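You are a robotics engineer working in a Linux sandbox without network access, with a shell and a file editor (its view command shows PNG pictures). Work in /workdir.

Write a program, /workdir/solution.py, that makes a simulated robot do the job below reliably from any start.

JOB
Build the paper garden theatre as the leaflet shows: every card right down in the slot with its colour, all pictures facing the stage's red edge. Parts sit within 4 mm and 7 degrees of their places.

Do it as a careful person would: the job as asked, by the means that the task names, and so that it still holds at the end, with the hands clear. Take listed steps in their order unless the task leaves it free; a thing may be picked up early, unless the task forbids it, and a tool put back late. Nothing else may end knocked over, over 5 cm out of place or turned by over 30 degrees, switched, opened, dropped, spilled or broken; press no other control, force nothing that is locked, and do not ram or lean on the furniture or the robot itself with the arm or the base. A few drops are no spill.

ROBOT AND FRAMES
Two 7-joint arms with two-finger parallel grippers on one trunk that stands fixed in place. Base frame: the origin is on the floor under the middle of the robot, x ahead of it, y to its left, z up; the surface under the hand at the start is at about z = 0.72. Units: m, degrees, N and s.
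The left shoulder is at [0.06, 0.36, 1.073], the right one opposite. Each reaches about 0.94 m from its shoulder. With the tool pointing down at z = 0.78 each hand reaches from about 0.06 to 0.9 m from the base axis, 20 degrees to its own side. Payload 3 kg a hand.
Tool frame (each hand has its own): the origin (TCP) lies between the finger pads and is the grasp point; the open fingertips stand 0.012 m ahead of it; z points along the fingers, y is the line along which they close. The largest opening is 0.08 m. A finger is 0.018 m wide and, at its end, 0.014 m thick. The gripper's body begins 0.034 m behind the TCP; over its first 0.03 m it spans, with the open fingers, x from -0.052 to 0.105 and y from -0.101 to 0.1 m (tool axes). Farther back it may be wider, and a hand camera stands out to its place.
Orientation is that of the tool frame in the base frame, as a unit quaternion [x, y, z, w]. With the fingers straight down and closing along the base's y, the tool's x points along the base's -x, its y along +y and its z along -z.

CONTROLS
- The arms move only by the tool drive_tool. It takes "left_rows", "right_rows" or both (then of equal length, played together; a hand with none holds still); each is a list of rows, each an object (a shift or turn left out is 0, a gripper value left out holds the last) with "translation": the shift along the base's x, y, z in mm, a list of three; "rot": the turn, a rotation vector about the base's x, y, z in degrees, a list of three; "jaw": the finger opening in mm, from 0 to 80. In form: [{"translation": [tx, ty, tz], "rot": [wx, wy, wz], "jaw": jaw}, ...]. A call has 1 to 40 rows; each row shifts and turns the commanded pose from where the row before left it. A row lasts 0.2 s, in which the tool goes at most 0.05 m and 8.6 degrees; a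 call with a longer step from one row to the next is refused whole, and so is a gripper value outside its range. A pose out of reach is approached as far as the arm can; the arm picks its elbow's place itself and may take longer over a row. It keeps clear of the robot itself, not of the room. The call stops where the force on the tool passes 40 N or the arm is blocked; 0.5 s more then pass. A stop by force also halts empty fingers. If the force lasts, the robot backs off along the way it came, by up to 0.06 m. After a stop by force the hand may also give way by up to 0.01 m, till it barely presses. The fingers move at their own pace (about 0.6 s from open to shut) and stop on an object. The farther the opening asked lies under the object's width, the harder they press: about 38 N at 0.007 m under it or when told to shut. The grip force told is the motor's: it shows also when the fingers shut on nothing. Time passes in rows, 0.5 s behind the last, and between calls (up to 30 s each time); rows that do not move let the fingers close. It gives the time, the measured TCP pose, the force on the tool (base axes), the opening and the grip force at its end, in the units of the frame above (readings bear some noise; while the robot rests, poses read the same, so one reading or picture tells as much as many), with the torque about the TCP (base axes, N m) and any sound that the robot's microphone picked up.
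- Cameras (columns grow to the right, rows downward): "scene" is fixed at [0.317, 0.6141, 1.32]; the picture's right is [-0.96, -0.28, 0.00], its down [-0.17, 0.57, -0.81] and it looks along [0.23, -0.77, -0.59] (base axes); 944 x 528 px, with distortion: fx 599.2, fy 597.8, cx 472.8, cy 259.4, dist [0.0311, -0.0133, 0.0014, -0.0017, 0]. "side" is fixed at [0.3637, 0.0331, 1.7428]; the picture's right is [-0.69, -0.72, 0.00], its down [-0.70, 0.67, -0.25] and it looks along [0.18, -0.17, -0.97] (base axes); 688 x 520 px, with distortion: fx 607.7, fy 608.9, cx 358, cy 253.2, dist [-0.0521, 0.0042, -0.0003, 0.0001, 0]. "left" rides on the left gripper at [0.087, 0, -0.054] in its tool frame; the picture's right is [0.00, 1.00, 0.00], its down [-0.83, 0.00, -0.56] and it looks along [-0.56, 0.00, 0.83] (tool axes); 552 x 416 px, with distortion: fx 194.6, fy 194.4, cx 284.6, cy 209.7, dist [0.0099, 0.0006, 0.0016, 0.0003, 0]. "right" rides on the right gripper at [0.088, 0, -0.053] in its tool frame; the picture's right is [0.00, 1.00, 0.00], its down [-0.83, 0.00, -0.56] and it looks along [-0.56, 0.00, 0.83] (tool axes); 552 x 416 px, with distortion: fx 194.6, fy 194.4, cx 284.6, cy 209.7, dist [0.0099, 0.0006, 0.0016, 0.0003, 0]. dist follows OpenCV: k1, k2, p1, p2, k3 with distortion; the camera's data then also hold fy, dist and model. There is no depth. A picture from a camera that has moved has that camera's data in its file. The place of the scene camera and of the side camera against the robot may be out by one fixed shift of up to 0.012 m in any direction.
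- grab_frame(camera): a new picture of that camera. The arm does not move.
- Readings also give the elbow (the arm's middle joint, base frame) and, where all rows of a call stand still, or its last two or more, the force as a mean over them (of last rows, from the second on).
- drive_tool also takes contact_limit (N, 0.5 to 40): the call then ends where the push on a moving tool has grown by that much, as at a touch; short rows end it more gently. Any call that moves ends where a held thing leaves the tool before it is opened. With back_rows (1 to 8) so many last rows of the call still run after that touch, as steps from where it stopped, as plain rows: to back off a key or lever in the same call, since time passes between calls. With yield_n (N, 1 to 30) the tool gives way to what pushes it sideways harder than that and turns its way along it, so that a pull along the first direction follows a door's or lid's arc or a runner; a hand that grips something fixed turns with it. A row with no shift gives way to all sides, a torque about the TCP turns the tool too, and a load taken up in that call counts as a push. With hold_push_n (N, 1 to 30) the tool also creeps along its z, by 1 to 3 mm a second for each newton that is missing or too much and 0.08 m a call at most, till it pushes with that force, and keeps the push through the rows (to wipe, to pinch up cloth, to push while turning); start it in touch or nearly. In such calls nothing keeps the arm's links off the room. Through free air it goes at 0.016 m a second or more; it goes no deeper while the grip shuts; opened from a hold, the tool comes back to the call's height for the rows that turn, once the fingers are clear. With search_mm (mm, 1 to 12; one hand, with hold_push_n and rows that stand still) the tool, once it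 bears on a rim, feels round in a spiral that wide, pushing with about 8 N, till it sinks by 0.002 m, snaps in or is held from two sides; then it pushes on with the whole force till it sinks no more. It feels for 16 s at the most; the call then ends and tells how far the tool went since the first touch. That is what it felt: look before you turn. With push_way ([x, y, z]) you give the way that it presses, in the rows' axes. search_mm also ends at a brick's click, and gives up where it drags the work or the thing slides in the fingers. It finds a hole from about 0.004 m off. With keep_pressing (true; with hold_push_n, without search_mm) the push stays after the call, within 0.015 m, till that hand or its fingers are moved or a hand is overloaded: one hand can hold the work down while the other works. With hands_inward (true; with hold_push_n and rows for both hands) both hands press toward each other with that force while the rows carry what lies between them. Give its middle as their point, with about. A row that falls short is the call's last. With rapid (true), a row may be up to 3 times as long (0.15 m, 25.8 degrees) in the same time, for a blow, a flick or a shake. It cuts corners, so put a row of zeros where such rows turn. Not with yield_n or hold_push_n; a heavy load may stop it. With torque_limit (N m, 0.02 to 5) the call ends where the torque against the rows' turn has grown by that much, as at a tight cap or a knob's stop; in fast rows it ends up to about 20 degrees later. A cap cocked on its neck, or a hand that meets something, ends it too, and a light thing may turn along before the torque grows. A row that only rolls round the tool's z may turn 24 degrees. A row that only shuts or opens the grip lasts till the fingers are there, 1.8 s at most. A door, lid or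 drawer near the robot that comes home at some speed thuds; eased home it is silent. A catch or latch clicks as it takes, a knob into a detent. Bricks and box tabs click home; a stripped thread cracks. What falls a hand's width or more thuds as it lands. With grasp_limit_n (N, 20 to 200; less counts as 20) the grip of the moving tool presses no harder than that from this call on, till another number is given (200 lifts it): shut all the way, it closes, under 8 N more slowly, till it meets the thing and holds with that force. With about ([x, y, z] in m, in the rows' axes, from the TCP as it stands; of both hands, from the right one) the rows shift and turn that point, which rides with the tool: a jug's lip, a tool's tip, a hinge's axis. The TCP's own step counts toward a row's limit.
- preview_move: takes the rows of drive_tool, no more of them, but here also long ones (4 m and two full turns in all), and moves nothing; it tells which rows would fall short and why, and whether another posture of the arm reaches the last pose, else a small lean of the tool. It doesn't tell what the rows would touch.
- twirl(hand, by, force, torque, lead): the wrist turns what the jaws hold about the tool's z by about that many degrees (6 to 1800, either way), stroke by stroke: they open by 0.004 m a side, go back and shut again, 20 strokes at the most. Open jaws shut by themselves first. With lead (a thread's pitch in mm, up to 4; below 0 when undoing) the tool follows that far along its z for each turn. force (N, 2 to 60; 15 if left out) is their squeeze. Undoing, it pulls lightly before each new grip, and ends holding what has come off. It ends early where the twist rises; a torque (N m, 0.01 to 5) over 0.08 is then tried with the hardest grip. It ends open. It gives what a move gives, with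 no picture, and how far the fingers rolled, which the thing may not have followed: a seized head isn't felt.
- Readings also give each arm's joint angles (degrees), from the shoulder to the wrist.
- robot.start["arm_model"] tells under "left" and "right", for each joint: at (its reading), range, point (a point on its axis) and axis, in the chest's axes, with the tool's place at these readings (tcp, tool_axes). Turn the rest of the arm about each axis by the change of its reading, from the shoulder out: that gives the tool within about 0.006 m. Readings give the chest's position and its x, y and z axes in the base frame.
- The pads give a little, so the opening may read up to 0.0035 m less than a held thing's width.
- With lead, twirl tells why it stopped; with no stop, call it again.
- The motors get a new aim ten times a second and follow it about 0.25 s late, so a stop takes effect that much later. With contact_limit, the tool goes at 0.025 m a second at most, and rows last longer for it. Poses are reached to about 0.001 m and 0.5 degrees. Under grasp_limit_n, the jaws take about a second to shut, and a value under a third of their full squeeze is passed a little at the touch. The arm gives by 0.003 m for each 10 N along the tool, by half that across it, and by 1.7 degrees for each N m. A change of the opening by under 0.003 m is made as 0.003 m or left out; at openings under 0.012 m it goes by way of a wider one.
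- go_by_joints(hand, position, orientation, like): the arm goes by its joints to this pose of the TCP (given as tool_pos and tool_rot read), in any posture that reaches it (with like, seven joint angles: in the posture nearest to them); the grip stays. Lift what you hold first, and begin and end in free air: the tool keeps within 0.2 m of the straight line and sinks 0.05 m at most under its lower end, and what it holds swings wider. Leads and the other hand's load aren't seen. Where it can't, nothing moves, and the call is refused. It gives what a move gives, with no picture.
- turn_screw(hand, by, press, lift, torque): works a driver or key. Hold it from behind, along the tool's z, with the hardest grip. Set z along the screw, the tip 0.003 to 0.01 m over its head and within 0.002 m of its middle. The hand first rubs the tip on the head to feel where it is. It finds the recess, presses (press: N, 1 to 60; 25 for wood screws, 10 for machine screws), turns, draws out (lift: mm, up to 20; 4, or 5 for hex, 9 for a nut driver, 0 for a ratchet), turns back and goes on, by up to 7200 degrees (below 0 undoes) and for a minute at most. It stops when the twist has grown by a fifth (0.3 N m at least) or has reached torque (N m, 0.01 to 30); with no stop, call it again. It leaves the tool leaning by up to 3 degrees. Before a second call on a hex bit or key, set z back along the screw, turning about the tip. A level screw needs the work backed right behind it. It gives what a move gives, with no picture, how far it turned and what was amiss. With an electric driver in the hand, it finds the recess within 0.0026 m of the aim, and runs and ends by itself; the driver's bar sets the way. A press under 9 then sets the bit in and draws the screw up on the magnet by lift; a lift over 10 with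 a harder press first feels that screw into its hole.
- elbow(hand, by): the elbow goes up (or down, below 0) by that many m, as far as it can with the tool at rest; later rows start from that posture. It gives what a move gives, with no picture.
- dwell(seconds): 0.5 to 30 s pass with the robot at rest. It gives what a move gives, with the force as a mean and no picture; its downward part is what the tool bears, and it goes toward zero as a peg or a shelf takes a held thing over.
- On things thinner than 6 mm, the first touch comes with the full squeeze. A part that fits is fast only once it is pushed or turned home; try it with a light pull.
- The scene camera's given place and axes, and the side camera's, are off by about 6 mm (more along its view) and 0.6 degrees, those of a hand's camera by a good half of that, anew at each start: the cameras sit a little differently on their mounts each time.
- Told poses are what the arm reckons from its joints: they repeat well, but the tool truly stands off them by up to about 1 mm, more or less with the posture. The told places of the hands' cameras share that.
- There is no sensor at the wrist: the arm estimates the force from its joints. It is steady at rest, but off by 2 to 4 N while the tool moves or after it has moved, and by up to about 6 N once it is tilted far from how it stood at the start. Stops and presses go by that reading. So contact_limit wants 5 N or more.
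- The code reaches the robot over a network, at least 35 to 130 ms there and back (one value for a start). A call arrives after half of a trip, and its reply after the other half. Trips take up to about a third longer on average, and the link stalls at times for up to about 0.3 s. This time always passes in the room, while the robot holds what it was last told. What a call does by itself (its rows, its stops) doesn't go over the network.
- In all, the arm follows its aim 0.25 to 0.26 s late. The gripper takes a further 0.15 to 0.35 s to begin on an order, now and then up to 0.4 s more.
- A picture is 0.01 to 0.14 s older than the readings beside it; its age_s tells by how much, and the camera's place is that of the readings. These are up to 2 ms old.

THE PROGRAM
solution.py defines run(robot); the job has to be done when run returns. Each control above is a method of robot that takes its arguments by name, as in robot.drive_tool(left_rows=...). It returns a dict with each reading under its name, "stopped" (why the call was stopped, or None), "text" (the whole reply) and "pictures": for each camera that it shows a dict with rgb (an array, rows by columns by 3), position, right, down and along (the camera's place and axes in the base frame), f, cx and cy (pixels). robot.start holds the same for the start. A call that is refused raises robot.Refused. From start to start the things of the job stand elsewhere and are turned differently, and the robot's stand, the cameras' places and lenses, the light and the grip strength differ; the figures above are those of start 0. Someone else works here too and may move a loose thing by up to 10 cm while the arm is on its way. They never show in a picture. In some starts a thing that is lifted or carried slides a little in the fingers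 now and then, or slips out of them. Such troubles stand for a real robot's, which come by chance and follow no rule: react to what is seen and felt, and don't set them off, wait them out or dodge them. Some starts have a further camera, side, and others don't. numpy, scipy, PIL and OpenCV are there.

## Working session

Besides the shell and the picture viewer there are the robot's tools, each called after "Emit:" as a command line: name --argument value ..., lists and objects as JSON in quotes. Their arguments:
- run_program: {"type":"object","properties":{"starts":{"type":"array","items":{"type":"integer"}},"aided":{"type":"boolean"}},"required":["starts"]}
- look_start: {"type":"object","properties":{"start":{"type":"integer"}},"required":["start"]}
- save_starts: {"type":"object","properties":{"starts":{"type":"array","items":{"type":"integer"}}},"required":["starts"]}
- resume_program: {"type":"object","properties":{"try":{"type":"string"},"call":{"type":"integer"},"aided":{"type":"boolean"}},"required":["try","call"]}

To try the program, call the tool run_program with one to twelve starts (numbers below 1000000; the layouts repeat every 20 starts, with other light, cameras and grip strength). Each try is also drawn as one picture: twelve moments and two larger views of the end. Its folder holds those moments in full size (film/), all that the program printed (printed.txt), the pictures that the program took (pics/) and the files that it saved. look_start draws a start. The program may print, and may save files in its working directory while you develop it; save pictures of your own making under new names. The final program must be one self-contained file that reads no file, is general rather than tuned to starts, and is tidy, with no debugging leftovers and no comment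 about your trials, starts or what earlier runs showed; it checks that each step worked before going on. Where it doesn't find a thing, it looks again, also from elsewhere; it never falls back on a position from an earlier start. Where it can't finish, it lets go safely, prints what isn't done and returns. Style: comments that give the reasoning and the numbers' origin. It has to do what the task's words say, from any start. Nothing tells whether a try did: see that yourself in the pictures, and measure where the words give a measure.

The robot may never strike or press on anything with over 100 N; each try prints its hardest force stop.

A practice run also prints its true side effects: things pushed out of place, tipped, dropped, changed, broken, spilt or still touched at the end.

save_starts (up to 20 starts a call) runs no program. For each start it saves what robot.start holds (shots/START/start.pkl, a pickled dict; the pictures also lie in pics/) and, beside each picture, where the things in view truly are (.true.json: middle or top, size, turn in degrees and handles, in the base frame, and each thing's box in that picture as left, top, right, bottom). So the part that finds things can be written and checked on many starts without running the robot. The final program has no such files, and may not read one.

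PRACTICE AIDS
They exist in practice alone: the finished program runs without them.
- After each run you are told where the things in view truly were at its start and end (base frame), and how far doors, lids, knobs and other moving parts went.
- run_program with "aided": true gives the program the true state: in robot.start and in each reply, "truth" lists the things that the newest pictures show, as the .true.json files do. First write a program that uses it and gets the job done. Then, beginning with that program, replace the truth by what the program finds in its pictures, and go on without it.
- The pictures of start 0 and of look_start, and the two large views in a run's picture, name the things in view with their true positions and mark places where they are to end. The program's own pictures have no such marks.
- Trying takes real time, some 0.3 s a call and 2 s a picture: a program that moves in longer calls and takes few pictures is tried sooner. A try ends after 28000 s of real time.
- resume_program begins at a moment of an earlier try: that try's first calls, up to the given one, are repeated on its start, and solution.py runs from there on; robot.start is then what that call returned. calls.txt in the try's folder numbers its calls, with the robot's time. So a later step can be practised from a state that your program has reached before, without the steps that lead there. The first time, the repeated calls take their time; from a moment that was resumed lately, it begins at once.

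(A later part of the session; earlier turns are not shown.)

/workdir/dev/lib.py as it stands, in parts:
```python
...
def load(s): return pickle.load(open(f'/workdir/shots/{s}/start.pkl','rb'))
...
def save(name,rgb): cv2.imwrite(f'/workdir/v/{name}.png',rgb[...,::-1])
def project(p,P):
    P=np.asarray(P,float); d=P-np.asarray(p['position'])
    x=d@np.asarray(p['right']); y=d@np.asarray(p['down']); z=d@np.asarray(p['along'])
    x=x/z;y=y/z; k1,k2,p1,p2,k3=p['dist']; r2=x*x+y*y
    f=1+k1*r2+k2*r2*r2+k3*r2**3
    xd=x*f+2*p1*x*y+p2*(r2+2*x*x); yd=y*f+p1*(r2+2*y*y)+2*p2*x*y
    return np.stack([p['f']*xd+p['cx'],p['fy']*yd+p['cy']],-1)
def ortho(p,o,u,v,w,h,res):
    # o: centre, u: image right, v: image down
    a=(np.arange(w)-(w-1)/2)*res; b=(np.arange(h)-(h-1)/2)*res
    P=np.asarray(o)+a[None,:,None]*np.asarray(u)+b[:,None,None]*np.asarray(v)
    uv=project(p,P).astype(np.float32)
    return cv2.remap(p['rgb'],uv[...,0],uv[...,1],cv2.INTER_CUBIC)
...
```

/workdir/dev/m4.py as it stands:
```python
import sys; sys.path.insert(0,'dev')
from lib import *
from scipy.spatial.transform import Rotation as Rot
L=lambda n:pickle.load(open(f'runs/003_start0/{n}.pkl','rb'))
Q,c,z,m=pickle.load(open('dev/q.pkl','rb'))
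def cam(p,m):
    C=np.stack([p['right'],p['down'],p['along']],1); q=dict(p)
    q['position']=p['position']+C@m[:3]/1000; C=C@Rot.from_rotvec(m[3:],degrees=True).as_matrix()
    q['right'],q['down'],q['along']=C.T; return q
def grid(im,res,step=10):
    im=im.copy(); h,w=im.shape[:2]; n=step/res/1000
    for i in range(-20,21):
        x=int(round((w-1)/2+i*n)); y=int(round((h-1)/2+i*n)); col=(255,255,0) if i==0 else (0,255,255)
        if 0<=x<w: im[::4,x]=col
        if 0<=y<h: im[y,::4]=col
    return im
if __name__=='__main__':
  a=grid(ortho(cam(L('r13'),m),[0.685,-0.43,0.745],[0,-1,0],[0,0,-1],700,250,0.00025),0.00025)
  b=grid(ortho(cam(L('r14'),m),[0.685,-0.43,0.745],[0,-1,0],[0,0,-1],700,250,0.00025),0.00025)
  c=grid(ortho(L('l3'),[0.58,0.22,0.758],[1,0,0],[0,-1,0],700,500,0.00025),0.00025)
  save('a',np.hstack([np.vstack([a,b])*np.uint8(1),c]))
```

Emit:
run_program --starts '[0]' --aided true

```text
start 0: the program ran to its end; ended at 581 s after 399 calls; force stops 2, the hardest at 47 N; side effects: none; picture: runs/004_start0/film.png
truly, at the start (base frame, m): card rose middle [0.465, -0.26, 0.756], turned -90.0 degrees; card tulip middle [0.465, -0.328, 0.757], turned -90.0 degrees; card daisy middle [0.465, -0.396, 0.757], turned -90.0 degrees; card lupin middle [0.465, -0.464, 0.758], turned -90.0 degrees; card toadstool middle [0.54, -0.26, 0.75], turned -90.0 degrees; card bird middle [0.54, -0.328, 0.753], turned -90.0 degrees; card butterfly middle [0.54, -0.396, 0.756], turned -90.0 degrees; card watering can middle [0.54, -0.464, 0.747], turned -90.0 degrees; card clipped tree middle [0.615, -0.26, 0.758], turned -90.0 degrees; card gate middle [0.615, -0.328, 0.749], turned -90.0 degrees; card backdrop middle [0.692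, 0.08, 0.782], turned -90.0 degrees; card arch middle [0.518, 0.08, 0.782], turned -90.0 degrees; card arch middle [0.634, 0.08, 0.782], turned -90.0 degrees; card arch middle [0.46, 0.08, 0.782], turned -90.0 degrees; card arch middle [0.576, 0.08, 0.782], turned -90.0 degrees; card comb middle [0.58, 0.195, 0.742], turned 0.0 degrees
truly, at the end (base frame, m): card rose middle [0.566, -0.161, 0.76], turned -90.0 degrees; card tulip middle [0.594, -0.156, 0.761], turned -90.0 degrees; card daisy middle [0.595, -0.085, 0.761], turned -91.0 degrees; card lupin middle [0.625, -0.094, 0.762], turned -91.0 degrees; card toadstool middle [0.533, -0.076, 0.754], turned -90.0 degrees; card bird middle [0.66, -0.138, 0.765], turned -90.0 degrees; card butterfly middle [0.624, -0.146, 0.76], turned -90.0 degrees; card watering can middle [0.532, -0.17, 0.751], turned -90.0 degrees; card clipped tree middle [0.655, -0.105, 0.762], turned -91.0 degrees; card gate middle [0.428, -0.078, 0.727], turned -6.0 degrees; card backdrop middle [0.744, -0.154, 0.734], turned -103.0 degrees; card arch middle [0.572, -0.127, 0.792], turned -100.0 degrees; card arch middle [0.51, -0.12, 0.76], turned -86.0 degrees; card arch middle [0.497, -0.124, 0.758], turned -86.0 degrees; card arch middle [0.491, -0.112, 0.759], turned -89.0 degrees; card comb middle [0.579, 0.195, 0.742], turned 0.0 degrees
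9 []
left ([0.58, 0.195, 0.742], 0.0, 0, [0.726, 0.758])
left to [0.5  0.35 1.05] err [0.  0.4 1.2] [-0.1146  0.      0.1146] F [-1.9, -1.1, -0.2] w 0.0127 None t 543.9 []
===== sign
right to [ 0.683 -0.41   0.863] err [-1.5  0.1  1. ] [ 0.081  -0.081   0.1621] F [-1.4, 0.6, -0.2] w 0.0198 None t 548.5 []
right to [ 0.683 -0.41   0.788] err [ 0.3 -1.3  0.9] [ 0.1621 -0.1621  0.    ] F [0.3, 0.7, -0.4] w 0.0198 None t 550.2 []
right to [ 0.683 -0.41   0.788] err [-0.1 -0.3 -1.3] [-0.081   0.4052  0.    ] F [-0.7, -0.6, 0.6] w 0.0198 None t 551.9 []
right to [ 0.683 -0.41   0.763] err [-0.1  0.2  0.3] [ 0.081 -0.081  0.   ] F [-1.2, 1.1, -0.1] w 0.0198 None t 552.9 []
grip 0.0023 38.1 [0.0, -0.1, 0.4] None
right to [ 0.683 -0.41   0.783] err [-0.4  0.4 -0.4] [ 0.     0.162 -0.081] F [-0.6, 1.0, -1.2] w 0.0023 None t 556.1 []
None
right to [ 0.6826 -0.4096  0.97  ] err [-0.4  0.2 -0.2] [0.0001 0.162  0.    ] F [0.1, 0.7, -0.9] w 0.0021 None t 557.7 []
right to [0.4646 0.0685 0.9627] err [1.2791 0.8354 0.8721] [-0.1524 -0.1815  0.1703] F [-0.9, -0.6, 0.5] w 0.0021 None t 561.4 []
left to [0.5399 0.2798 1.0112] err [0.4428 0.5907 0.4763] [ 0.0706 -0.0593 -0.0647] F [-4.1, 2.3, 1.8] w 0.0127 None t 564.3 []
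left to [0.51   0.1657 0.9405] err [-0.8736 -0.7237 -0.113 ] [ 0.0092  0.021  -0.3102] F [-3.9, 1.5, 1.0] w 0.0127 None t 566.0 []
[8.5, 14.0, -2.5, 127.2, 55.4, 75.8, 37.3] [7.4, 14.7, 46.1, 126.9, 104.1, 1.5, -30.4]
left to [0.5339 0.367  0.9971] err [ 0.0195  0.7078 -0.2816] [-0.0182  0.198   0.3691] F [-5.5, 1.4, 2.4] w 0.0127 None t 567.8 []
right to [ 0.683 -0.41   0.98 ] err [0.2 0.2 0. ] [-0.081   0.4049 -0.081 ] F [-0.9, 0.0, 0.1] w 0.0021 None t 571.6 []
right to [ 0.683 -0.41   0.788] err [ 0.2  0.8 -0.3] [ 0.1621 -0.1621  0.1621] F [-1.2, -0.2, -0.2] w 0.0021 None t 573.1 []
right to [ 0.683 -0.41   0.788] err [-0.9 -0.7  0.4] [ 0.2431 -0.081   0.1621] F [-0.1, 0.6, -1.3] w 0.0021 None t 574.1 []
hover None
right to [ 0.683 -0.41   0.759] err [ 0.7 -0.2  7.7] [-0.081   0.081  -0.1621] F [-0.8, 0.2, 1.7] w 0.0021 stopped in row 13 (right hand): the force on the tool changed by as much as was asked; the commanded pose now lies on the row's line, as far along as the tool got t 577.3 []
None  None
[0.6837, -0.4102, 0.7667] [-0.9, 0.2, 1.5] [0.05, 0.03, 0.31]
open 0.0122 [0.6837, -0.4102, 0.7667] [-0.9, 0.3, 1.2] None
right to [ 0.6837 -0.4102  0.8267] err [ 0.1 -0.4 -0.4] [-0.2431 -0.081  -0.1621] F [-0.8, 0.1, 0.9] w 0.0122 None t 580.8 []
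left None
```

```bash
cd /workdir; sed 's/stopped in row \([0-9]*\).*the force on the tool changed.*got/TOUCH\1/' runs/004_start0/printed.txt > /tmp/p.txt; sed -n 1,28p /tmp/p.txt | cut -c1-220; grep -A1 -E "=====|^hover|^open|^left \(|^grip|stopped" /tmp/p.txt | grep -v "^--" | grep -E "=====|^hover|^open|^left \(|^grip|TOUCH|stopped" | cut -c1-200 | sed -n 7,100p
```

```text
left to [0.5  0.35 1.05] err [-0.2 -0.3 -1.1] [-0.2292 -0.2292  0.1146] F [-1.2, 1.3, 0.3] w 0.08 None t 1.8 []
===== bird
right to [ 0.54  -0.328  0.878] err [-0.1  0.5  0.7] [-0.1621  0.      0.3242] F [-1.5, -0.2, 1.0] w 0.0198 None t 4.7 []
right to [ 0.54  -0.328  0.803] err [-0.2 -1.2  0.4] [-0.081   0.2431 -0.4862] F [-1.6, -1.8, 0.1] w 0.0198 None t 5.7 []
right to [ 0.54  -0.328  0.803] err [ 0.   0.7 -0.7] [ 0.081  -0.2431  0.    ] F [-0.7, -0.8, 0.2] w 0.0198 None t 6.6 []
right to [ 0.54  -0.328  0.778] err [-0.2  0.5  0.5] [ 0.1621 -0.      0.    ] F [-1.2, -0.6, -1.9] w 0.0198 None t 7.6 []
grip 0.0027 37.8 [1.4, 1.4, -1.5] ([0.54, -0.328, 0.754], -90.0, 1, [0.726, 0.781])
right to [ 0.54  -0.328  0.798] err [-0.6 -0.2  0. ] [ 0.1621 -0.      0.    ] F [-0.9, 0.5, -1.2] w 0.0027 None t 10.7 []
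([0.539, -0.328, 0.773], -90.0, 0, [0.746, 0.8])
right to [ 0.5394 -0.3282  0.97  ] err [ 0.1 -0.7  0.3] [0. 0. 0.] F [-0.7, 0.1, -1.5] w 0.0027 None t 12.3 []
right to [0.4625 0.064  0.9677] err [ 0.5709  1.4214 -0.4777] [ 0.0323 -0.5292  0.2875] F [-0.2, -0.6, 0.5] w 0.0027 None t 16.0 []
left to [0.5339 0.267  0.9937] err [ 0.5186  0.606  -0.3007] [ 0.086  -0.1748 -0.0635] F [-4.4, 2.7, 3.2] w 0.08 None t 18.8 []
left to [0.504  0.1529 0.923 ] err [ 0.0023 -0.2084 -0.09  ] [-0.0294 -0.1905 -0.318 ] F [-3.0, 2.0, 0.8] w 0.08 None t 20.6 []
[5.7, 14.7, 3.0, 128.7, 55.4, 70.7, 37.3] [28.8, 10.0, 23.3, 128.6, 105.9, 6.7, -28.8]
left to [0.5279 0.3542 0.9796] err [0.4954 0.2231 0.3414] [-0.2205  0.1171  0.0051] F [-3.9, 1.1, 1.8] w 0.08 None t 22.5 []
right to [ 0.657 -0.137  0.98 ] err [ 0.5 -0.6  0.9] [-0.162   0.     -0.4049] F [-2.2, 1.3, -0.1] w 0.0027 None t 26.0 []
right to [ 0.657 -0.137  0.801] err [-1.2 -0.2 -0.3] [-0.081  -0.2431  0.1621] F [-1.6, 0.8, 0.7] w 0.0027 None t 27.5 []
right to [ 0.657 -0.137  0.801] err [ 0.5  0.2 -0.6] [-0.1621  0.1621  0.    ] F [-1.5, 0.1, 0.2] w 0.0027 None t 28.5 []
hover ([0.656, -0.137, 0.775], -90.0, 0, [0.748, 0.803])
right to [ 0.657 -0.137  0.777] err [ 0.7  0.4 18.4] [-0.1621  0.1621  0.1621] F [-1.2, 0.2, 1.4] w 0.0027 TOUCH6 t 30.3 []
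([0.657, -0.137, 0.77], -90.0, 1, [0.743, 0.798]) clock: 30.3
left_tool_pos: [0.5283, 0.3543, 0.9798]
left_tool_rot: [-0.477, 0.748, -0.248, -0.39]
left_wrist_force: [-2.1, 2.8, 2.6]
left_wrist_torque: [0.06, -0.12, -0.03]
left_grip_width: 0.08
left_ None
[0.658, -0.1366, 0.7955] [-0.8, 0.2, 1.3] [-0.23, 0.03, -0.02]
===== tree
grip 0.0027 37.7 [0.2, -1.3, 1.0] ([0.614, -0.26, 0.758], -90.0, 1, [0.726, 0.789])
hover ([0.656, -0.104, 0.78], -90.0, 0, [0.748, 0.812])
right to [ 0.657 -0.104  0.785] err [-0.8 -0.2 16.5] [ 0.3242 -0.      0.3242] F [-1.3, -0.9, -1.2] w 0.0027 TOUCH6 t 59.3 []
open 0.0127 [0.6563, -0.1042, 0.8014] [-1.2, -0.9, -1.3] ([0.655, -0.103, 0.762], -90.0, 1, [0.73, 0.793])
left ([0.655, -0.103, 0.762], -90.0, 1, [0.73, 0.793])
===== butterfly
grip 0.0027 38.0 [-1.4, 0.5, -0.4] ([0.54, -0.396, 0.756], -90.0, 0, [0.726, 0.787])
hover ([0.626, -0.147, 0.779], -90.0, 0, [0.749, 0.81])
right to [ 0.627 -0.146  0.783] err [-0.5  0.3  5.4] [-0.1621  0.      0.    ] F [-1.0, 1.4, 0.4] w 0.0027 TOUCH12 t 91.5 []
open 0.0118 [0.6265, -0.1457, 0.7884] [-1.1, 1.3, 0.4] ([0.625, -0.146, 0.76], -90.0, 0, [0.73, 0.791])
left ([0.625, -0.146, 0.76], -90.0, 0, [0.73, 0.791])
===== lupin
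grip 0.0023 37.9 [-1.9, 0.6, -0.2] ([0.465, -0.464, 0.758], -90.0, 0, [0.726, 0.789])
hover ([0.626, -0.093, 0.78], -90.0, 1, [0.748, 0.812])
right to [ 0.627 -0.093  0.785] err [-0.4 -0.5  5. ] [-0.2429 -0.081   0.081 ] F [-0.6, -0.1, 1.7] w 0.0023 TOUCH12 t 124.3 []
open 0.0123 [0.6266, -0.0935, 0.79] [-0.4, -0.3, 1.7] ([0.625, -0.093, 0.762], -90.0, 0, [0.73, 0.793])
left ([0.625, -0.093, 0.762], -90.0, 0, [0.73, 0.793])
===== tulip
grip 0.0027 38.5 [0.3, -0.7, 1.0] ([0.465, -0.328, 0.757], -90.0, 0, [0.726, 0.787])
hover ([0.597, -0.156, 0.779], -90.0, 0, [0.749, 0.81])
right to [ 0.597 -0.156  0.783] err [-0.5 -0.4  5.1] [0.     0.1621 0.1621] F [-0.6, -0.9, 1.5] w 0.0027 TOUCH12 t 157.0 []
open 0.0127 [0.5966, -0.1564, 0.7881] [-0.5, -0.6, 0.7] ([0.596, -0.156, 0.761], -90.0, 1, [0.73, 0.791])
left ([0.595, -0.156, 0.761], -90.0, 0, [0.73, 0.791])
===== daisy
grip 0.0029 37.8 [-0.4, 1.3, -1.2] ([0.464, -0.396, 0.757], -90.0, 0, [0.726, 0.788])
hover ([0.596, -0.085, 0.78], -89.0, 0, [0.749, 0.811])
right to [ 0.597 -0.084  0.784] err [ 0.  -0.2  4.8] [-0.081  0.081  0.   ] F [-1.7, 0.3, 1.5] w 0.0029 TOUCH13 t 189.7 []
open 0.0118 [0.5971, -0.0847, 0.7886] [-1.3, 0.4, -0.1] ([0.596, -0.085, 0.761], -90.0, 0, [0.73, 0.792])
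left ([0.596, -0.085, 0.761], -90.0, 0, [0.73, 0.792])
===== rose
grip 0.0027 38.2 [1.1, -0.5, 0.3] ([0.465, -0.26, 0.756], -90.0, 0, [0.726, 0.787])
hover ([0.566, -0.16, 0.779], -90.0, 0, [0.749, 0.81])
right to [ 0.567 -0.161  0.783] err [-0.4 -0.2  4.5] [ 0.      0.1621 -0.3242] F [-0.4, -0.8, 1.3] w 0.0027 TOUCH12 t 222.3 []
open 0.0118 [0.5666, -0.1612, 0.7874] [-0.3, -0.4, 1.2] ([0.565, -0.16, 0.76], -90.0, 0, [0.73, 0.791])
left ([0.565, -0.16, 0.76], -90.0, 0, [0.73, 0.791])
===== gate
grip 0.0029 37.6 [-0.7, -0.1, -0.4] ([0.615, -0.328, 0.749], -90.0, 0, [0.726, 0.772])
right to [0.4625 0.064  0.9677] err [  49.3709 -127.1786    0.1223] [-14.6926  -8.9792  34.8914] F [-0.4, -0.2, -0.4] w 0.0 stopped in row 11 (right hand): the held thing left the tool; the commanded 
hover ([0.474, -0.076, 0.727], -29.0, 90, [0.726, 0.729])
open 0.012 [0.5675, -0.1197, 0.769] [-1.6, 0.0, -0.3] ([0.474, -0.076, 0.727], -29.0, 90, [0.726, 0.729])
left ([0.474, -0.076, 0.727], -29.0, 90, [0.726, 0.729])
===== can
grip 0.0027 37.8 [-0.1, -0.8, 0.1] ([0.539, -0.464, 0.747], -90.0, 0, [0.726, 0.767])
hover ([0.533, -0.171, 0.765], -90.0, 2, [0.743, 0.786])
right to [ 0.534 -0.17   0.763] err [-0.6 -0.  10. ] [ 0.2431  0.081  -0.1621] F [0.6, -1.4, 1.3] w 0.0025 TOUCH9 t 284.7 []
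open 0.0123 [0.5334, -0.17, 0.7729] [0.6, -1.3, 1.3] ([0.532, -0.17, 0.751], -90.0, 0, [0.73, 0.771])
left ([0.532, -0.17, 0.751], -90.0, 0, [0.73, 0.771])
===== toadstool
grip 0.0029 37.8 [-0.7, 0.1, 0.3] ([0.539, -0.26, 0.75], -90.0, 0, [0.726, 0.774])
hover ([0.533, -0.075, 0.773], -90.0, 1, [0.749, 0.796])
right to [ 0.534 -0.075  0.769] err [-0.7 -0.5  4.8] [0.081  0.081  0.1621] F [0.0, 0.3, 1.0] w 0.0029 TOUCH12 t 315.4 []
open 0.0118 [0.5333, -0.0755, 0.7738] [-0.1, -0.1, 1.1] ([0.532, -0.076, 0.754], -90.0, 0, [0.73, 0.777])
left ([0.532, -0.076, 0.754], -90.0, 0, [0.73, 0.777])
===== backdrop
grip 0.0023 37.6 [-1.3, 1.3, -0.1] ([0.692, 0.08, 0.783], -90.0, 0, [0.726, 0.839])
hover ([0.672, -0.118, 0.809], -90.0, 2, [0.751, 0.867])
left to [ 0.672 -0.12   0.834] err [ 0.8 -0.1 21.7] [ 0.     -0.1621  0.1621] F [-0.4, -0.1, 2.5] w 0.0023 TOUCH7 t 353.0 []
open 0.0123 [0.6727, -0.1201, 0.8557] [-1.3, 0.7, 1.5] ([0.671, -0.118, 0.799], -90.0, 2, [0.743, 0.856])
left ([0.673, -0.123, 0.77], -99.0, 42, [0.726, 0.814])
===== arch
grip 0.0023 37.7 [-0.5, 0.1, -1.1] ([0.517, 0.08, 0.783], -90.0, 0, [0.726, 0.839])
hover ([0.642, -0.119, 0.811], -91.0, 0, [0.754, 0.868])
left to [ 0.642 -0.12   0.834] err [ 0.2 -0.4 17.9] [ 0.     -0.1621 -0.    ] F [-2.3, 1.9, 2.6] w 0.0023 TOUCH9 t 384.8 []
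open 0.0123 [0.6421, -0.1204, 0.8519] [-2.3, 1.8, 2.3] ([0.64, -0.119, 0.799], -90.0, 2, [0.743, 0.856])
left ([0.618, -0.122, 0.791], -81.0, 33, [0.743, 0.84])
===== arch
grip 0.0023 37.5 [-1.0, -0.8, 0.5] ([0.634, 0.08, 0.783], -90.0, 0, [0.726, 0.839])
hover ([0.619, -0.12, 0.82], -90.0, 5, [0.764, 0.877])
left to [ 0.612 -0.12   0.834] err [ 4.8 -0.9 38.9] [-0.1621 -0.9725  0.1621] F [0.2, 0.0, 4.7] w 0.0025 TOUCH3 t 413.2 []
open 0.0123 [0.6176, -0.1209, 0.8727] [-2.3, 0.4, 1.8] ([0.618, -0.12, 0.821], -90.0, 5, [0.764, 0.877])
left ([0.584, -0.12, 0.806], -90.0, 45, [0.765, 0.847])
===== arch
grip 0.0025 38.0 [-1.8, -0.2, 2.4] ([0.46, 0.08, 0.782], -90.0, 0, [0.726, 0.839])
left to [ 0.582 -0.12   0.863] err [ 5.3 -1.7 46.1] [ 0.081  -1.0535 -0.3242] F [-1.8, 0.0, 8.0] w 0.0025 stopped in row 3 (left hand): the force on the tool passed its limit at 47 N (the readings are
left to [ 0.582 -0.12   0.863] err [ 9.2 -3.  40.4] [ 0.081  -2.5119  0.1621] F [0.4, -0.1, 2.8] w 0.0025 stopped in row 3 (left hand): the force on the tool passed its limit at 44 N (the readings are
hover ([0.595, -0.122, 0.852], -90.0, 4, [0.795, 0.908])
left to [ 0.582 -0.12   0.834] err [ 8.2 -3.4 70.4] [ 0.1621 -2.2688  0.1621] F [-0.4, 1.3, 2.3] w 0.0025 TOUCH3 t 444.1 []
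open 0.0123 [0.5897, -0.1234, 0.9045] [-2.7, -1.5, -0.1] ([0.579, -0.123, 0.811], -88.0, 51, [0.772, 0.85])
left ([0.579, -0.123, 0.811], -88.0, 51, [0.772, 0.85])
===== arch
grip 0.0025 38.1 [-1.5, 0.0, 3.0] ([0.576, 0.08, 0.783], -90.0, 0, [0.726, 0.839])
hover ([0.534, -0.118, 0.81], -91.0, 21, [0.755, 0.865])
left to [ 0.552 -0.12   0.834] err [ 0.5 -0.6 23. ] [ 0.081   0.2431 -0.    ] F [-4.8, -0.4, 5.6] w 0.0067 TOUCH7 t 473.4 []
open 0.0123 [0.5526, -0.1209, 0.8563] [-1.1, 0.6, 0.0] ([0.573, -0.127, 0.792], -100.0, 149, [0.743, 0.842])
left ([0.573, -0.127, 0.792], -100.0, 149, [0.743, 0.842])
===== comb
grip 0.0027 38.1 [-1.9, 0.0, 0.5] ([0.58, 0.195, 0.742], 0.0, 0, [0.726, 0.758])
hover ([0.58, 0.195, 0.764], 0.0, 0, [0.748, 0.781])
left to [0.58  0.195 0.75 ] err [-0.7 -0.1  7.3] [-0.3438 -0.1146 -0.1146] F [-2.5, -1.0, 2.6] w 0.0027 TOUCH13 t 505.1 []
open 0.0127 [0.5793, 0.1949, 0.7573] [-2.4, -1.0, 2.8] ([0.58, 0.195, 0.742], 0.0, 0, [0.726, 0.758])
left ([0.58, 0.195, 0.742], 0.0, 0, [0.726, 0.758])
===== comb
grip 0.0027 38.8 [-1.2, 0.3, -0.5] ([0.58, 0.195, 0.742], 0.0, 0, [0.726, 0.758])
```

View /workdir/runs/004_start0/film.png

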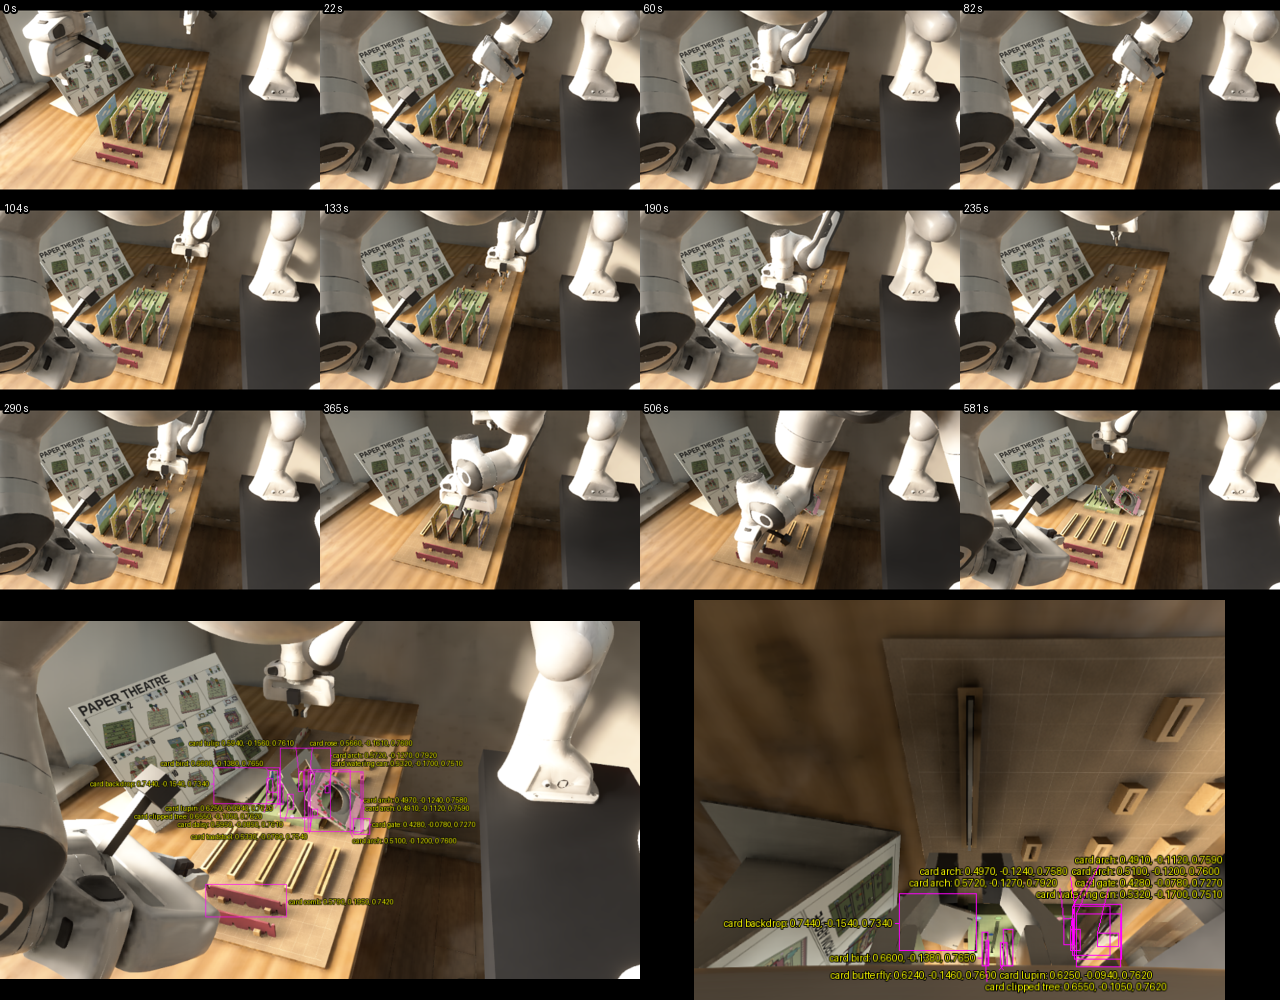

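```bash
cd /workdir; grep -A8 "===== gate" /tmp/p.txt | cut -c1-330 | tail -3; python3 -c "
import sys; sys.path.insert(0,'dev')
from lib import *
L=lambda n:pickle.load(open(f'runs/004_start0/{n}.pkl','rb'))
Z=lambda n:cv2.resize(L(n)['rgb'][40:400,195:375],None,fx=2,fy=2,interpolation=cv2.INTER_CUBIC)
save('a',np.hstack([Z(n) for n in ('grip_tulip','hover_tulip','hover_can','hover_backdrop60','hover_comb57')]))
"
```

```text
right to [ 0.615 -0.328  0.789] err [-0.3 -0.3 -0.1] [0.     0.1621 0.1621] F [-0.5, 0.2, -0.9] w 0.0029 None t 233.9 []
([0.614, -0.328, 0.769], -90.0, 0, [0.746, 0.792])
right to [ 0.6147 -0.3283  0.97  ] err [-0.9  0.2  0.1] [0. 0. 0.] F [-2.5, 0.5, -1.9] w 0.0029 None t 235.4 []
```

View /workdir/v/a.png

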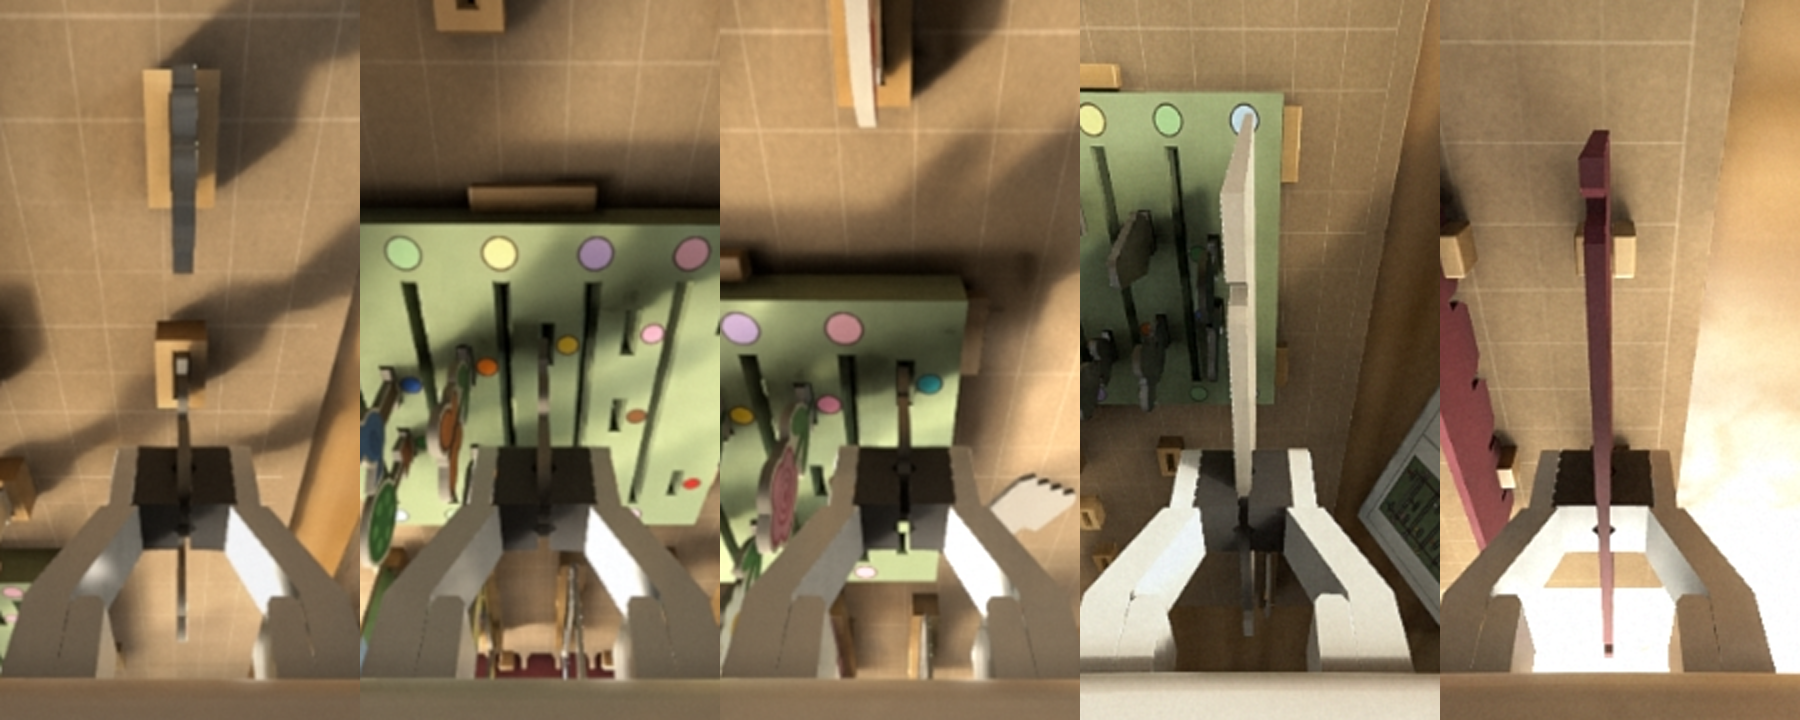

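```bash
cd /workdir; cat > dev/cal0.py <<'E'
import sys; sys.path.insert(0,'/workdir/dev')
from lib import *
from scipy.optimize import least_squares
from scipy.spatial.transform import Rotation as Rot
from scipy.ndimage import map_coordinates
np.set_printoptions(precision=2,suppress=True,linewidth=200)
DOTS=np.array([(x,y) for y in (71,-71) for x in (60,30,0,-30,-60)]+[(37,16),(37,-17),(7,27),(7,-26),(-23,36),(-23,-36),(-53,0),(-53,-41),(-86,45),(-86,-50)],float)
RAD=np.array([5.3]*10+[4.2]*10)
def cam(p,m):
    C=np.stack([p['right'],p['down'],p['along']],1); q=dict(p)
    q['position']=p['position']+C@m[:3]/1000; C=C@Rot.from_rotvec(m[3:],degrees=True).as_matrix()
    q['right'],q['down'],q['along']=C.T; return q
def fitdot(p,c,r,z,ws=(3,1.5,1.0)):
    th=np.linspace(0,2*np.pi,32,endpoint=False); N=np.stack([np.cos(th),np.sin(th)],1)
    im=p['rgb'].astype(np.float32)
    for it,w in enumerate(ws):
        s=np.linspace(-w,w,25)
        P=c+N[:,None]*(r+s)[None,:,None]
        uv=project(p,np.concatenate([P,np.full(P.shape[:2]+(1,),z)],-1)/1000).astype(np.float32)
        v=cv2.remap(im,uv[...,0],uv[...,1],cv2.INTER_CUBIC)
        g=np.linalg.norm(np.diff(v,axis=1),axis=-1)**3+1e-9
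        e=(g*(s[1:]+s[:-1])/2).sum(1)/g.sum(1)
        A=np.c_[N,np.ones(32)]
        x=least_squares(lambda x:A@x-e,np.zeros(3),loss='cauchy',f_scale=0.3).x
        c=c+x[:2]; r=r+x[2]
    return c,r,np.std(A@x-e),np.median(g.max(1))**(1/3)
if __name__=='__main__':
  L=lambda n:pickle.load(open(f'runs/004_start0/{n}.pkl','rb'))
  M={}
  for h,names,m in (('right',['hover_bird','done_bird','hover_tree','done_tulip','hover_rose','done_can','hover_toadstool'],np.array([-1.62,4.81,4.02,0.21,0.25,-0.18])),('left',['hover_backdrop60','done_backdrop60','hover_arch30','003l4','003l3'],np.array([-3,0,0,0,0,0.]))):
    P=[L(n) if n[0]!='0' else pickle.load(open(f'runs/003_start0/{n[3:]}.pkl','rb')) for n in names]
    for it in range(3):
        obs=[]
        for i,p in enumerate(P):
            q=cam(p,m)
            for j in range(20):
                c,r,e,g=fitdot(q,DOTS[j]+[610,-120],RAD[j],743)
                if e<0.22 and g>1.5 and abs(r-RAD[j])<0.8: obs.append((i,j,project(q,np.r_[c,743]/1000)))
        def res(x):
            e=x[6:].reshape(-1,6); Q=[cam(cam(p,x[:6]),e[i]) for i,p in enumerate(P)]
            return np.r_[np.ravel([(project(Q[i],np.r_[DOTS[j]+[610,-120],743]/1000)-uv)/0.15 for i,j,uv in obs]),x[:3]/3,x[3:6]/.5,(e/[.3,.3,.3,.05,.05,.05]).ravel()]
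        s=least_squares(res,np.r_[m,np.zeros(6*len(P))],loss='cauchy'); m=s.x[:6]
        print(h,len(obs),m,np.median(np.abs(s.fun[:2*len(obs)]))*.15)
    print(s.x[6:].reshape(-1,6)); M[h]=m
  pickle.dump(M,open('dev/M0.pkl','wb'))
E
python3 dev/cal0.py; cat > dev/m5.py <<'E'
from cal0 import *
from m4 import grid
M=pickle.load(open('dev/M0.pkl','rb'))
L=lambda n:pickle.load(open(f'runs/004_start0/show_{n}.pkl','rb'))
def face(n,h,w,hh,drop,res):
    p=L(n); q=cam(p,M['left' if h=='right' else 'right']); t=np.array(p['hold'][0]); R=Rot.from_quat(p['hold'][1]); sg=1 if h=='right' else -1
    return ortho(q,t+R.apply([0,sg*0.0015,drop]),R.apply([sg,0,0]),R.apply([0,0,1]),int(w/res),int(hh/res),res)
if __name__=='__main__':
  N=['bird','tree','butterfly','lupin','tulip','daisy','rose','can','toadstool']
  I=[grid(face(n,'right',0.046,0.076,0.028,0.000125),0.000125) for n in N]; I.append(I[0]*0)
  save('a',np.vstack([np.hstack(I[:5]),np.hstack(I[5:])]))
E
python3 dev/m5.py
```

```text
right 72 [0.39 4.12 3.5  0.11 0.26 0.03] 0.06323238860957758
right 81 [0.35 4.16 3.51 0.12 0.28 0.03] 0.0552191167391527
right 83 [0.37 4.17 3.51 0.13 0.28 0.03] 0.05837742519292988
[[-0.05 -0.    0.18 -0.02 -0.02  0.02]
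 [-0.24  0.03  0.03 -0.02 -0.01  0.  ]
 [-0.19 -0.03  0.06  0.   -0.01 -0.  ]
 [ 0.04  0.42 -0.14 -0.01 -0.    0.01]
 [ 0.26  0.41  0.18  0.01  0.02 -0.  ]
 [ 0.06 -0.31 -0.75  0.02  0.03 -0.14]
 [ 0.1  -0.13 -0.57  0.02  0.   -0.01]]
left 2 [-1.37  0.07 -0.51 -0.06 -0.18  0.28] 0.04174413880215866
left 9 [ 2.02  1.99 -0.41  0.14  0.05  0.48] 0.03451016349549718
left 20 [ 3.14  2.65  0.63  0.5  -0.06  0.13] 0.03819760084567747
[[ 0.    0.01  0.1   0.01  0.01 -0.02]
 [ 0.04 -0.17 -0.07  0.02  0.    0.01]
 [ 0.08  0.07 -0.03 -0.01  0.01 -0.01]
 [ 0.03  0.04  0.02 -0.01  0.   -0.  ]
 [-0.18  0.03 -0.01 -0.34 -0.07  0.03]]
```

View /workdir/v/a.png

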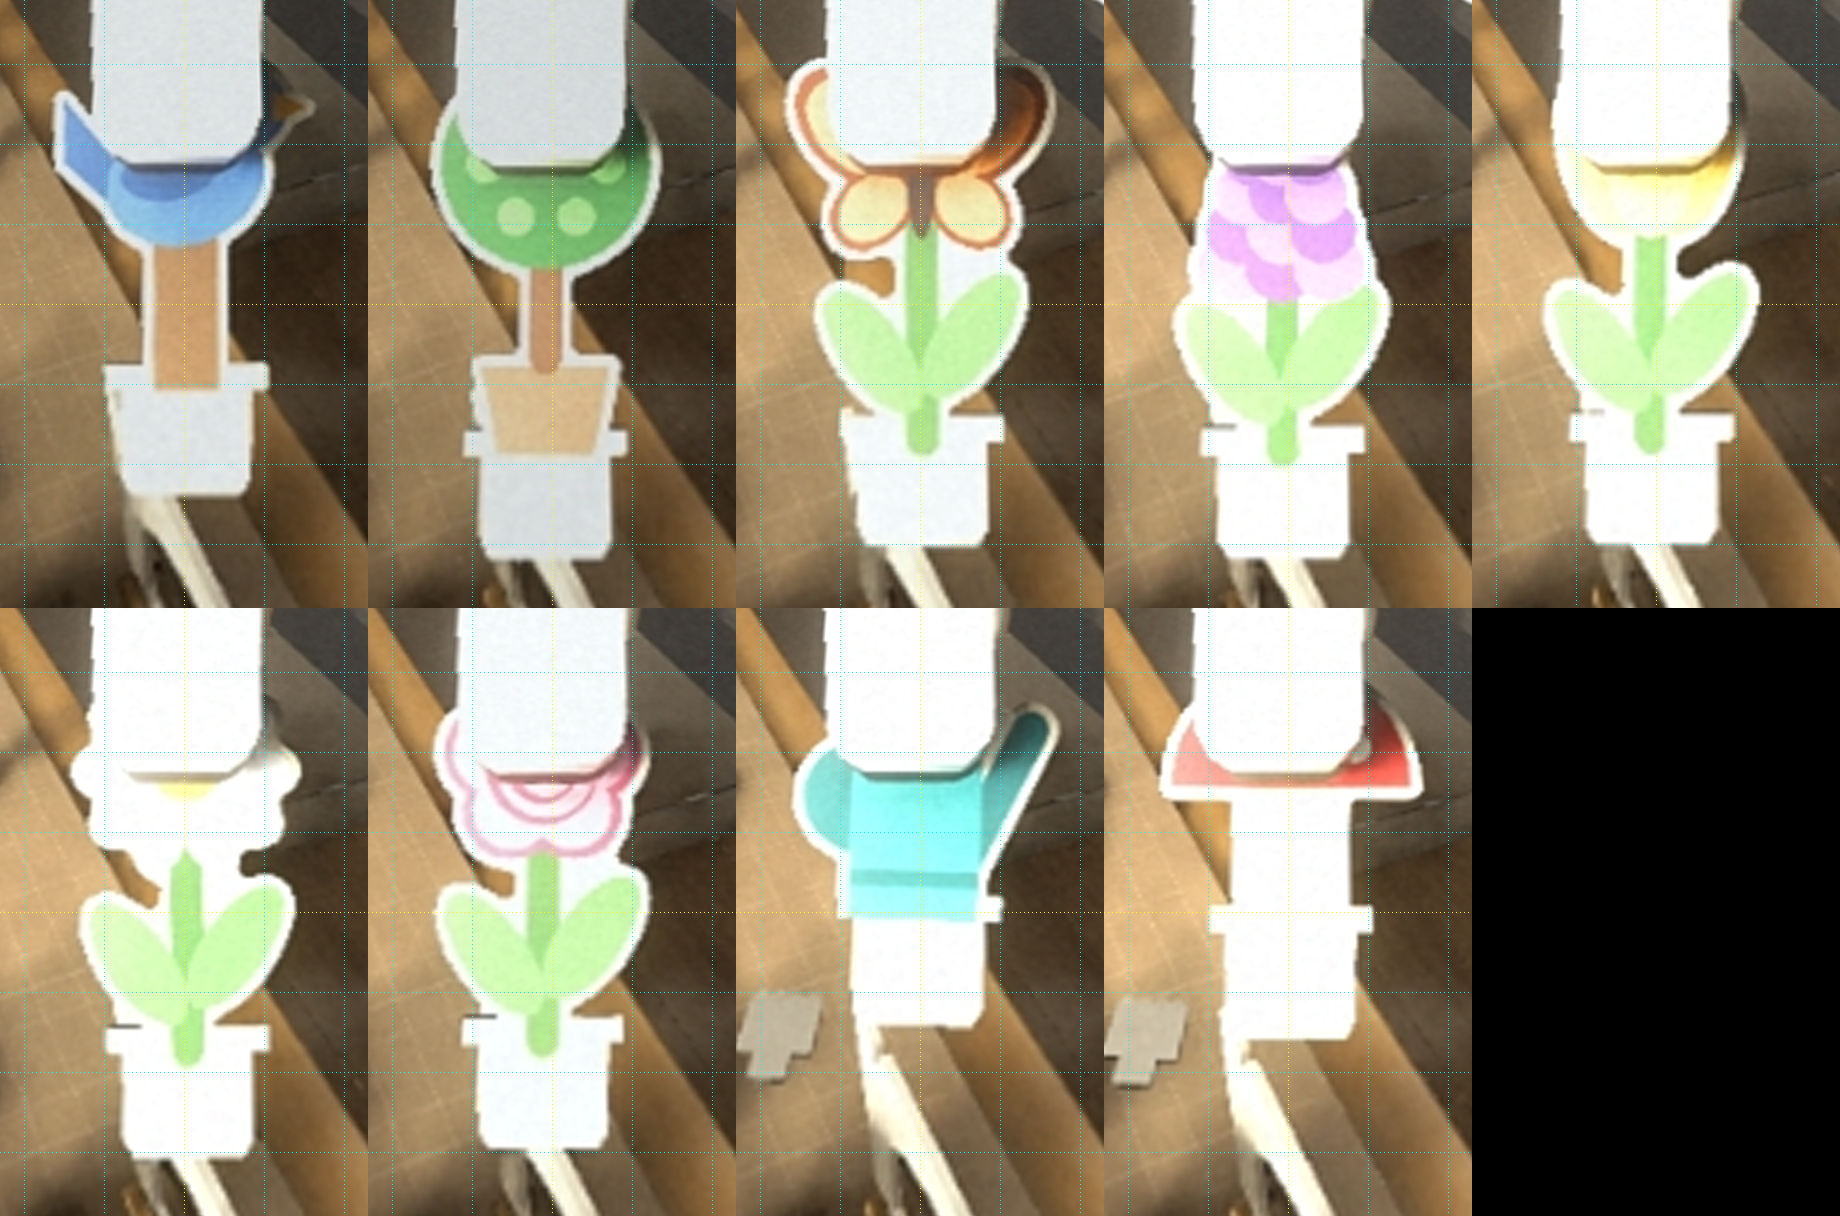

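```bash
cd /workdir; cat > dev/m6.py <<'E'
from m5 import *
I=[grid(face(n,'left',0.156,0.13,0.052,0.00025),0.00025) for n in ('backdrop60','arch30','arch0','arch-30','arch-60')]
a=grid(face('comb57','left',0.156,0.065,0.012,0.00025),0.00025); b=grid(face('sign','right',0.156,0.065,0.018,0.00025),0.00025)
I.append(np.vstack([a,b]))
save('a',np.vstack([np.hstack(I[:3]),np.hstack(I[3:])]))
E
python3 dev/m6.py
```

```text
(no output)
```

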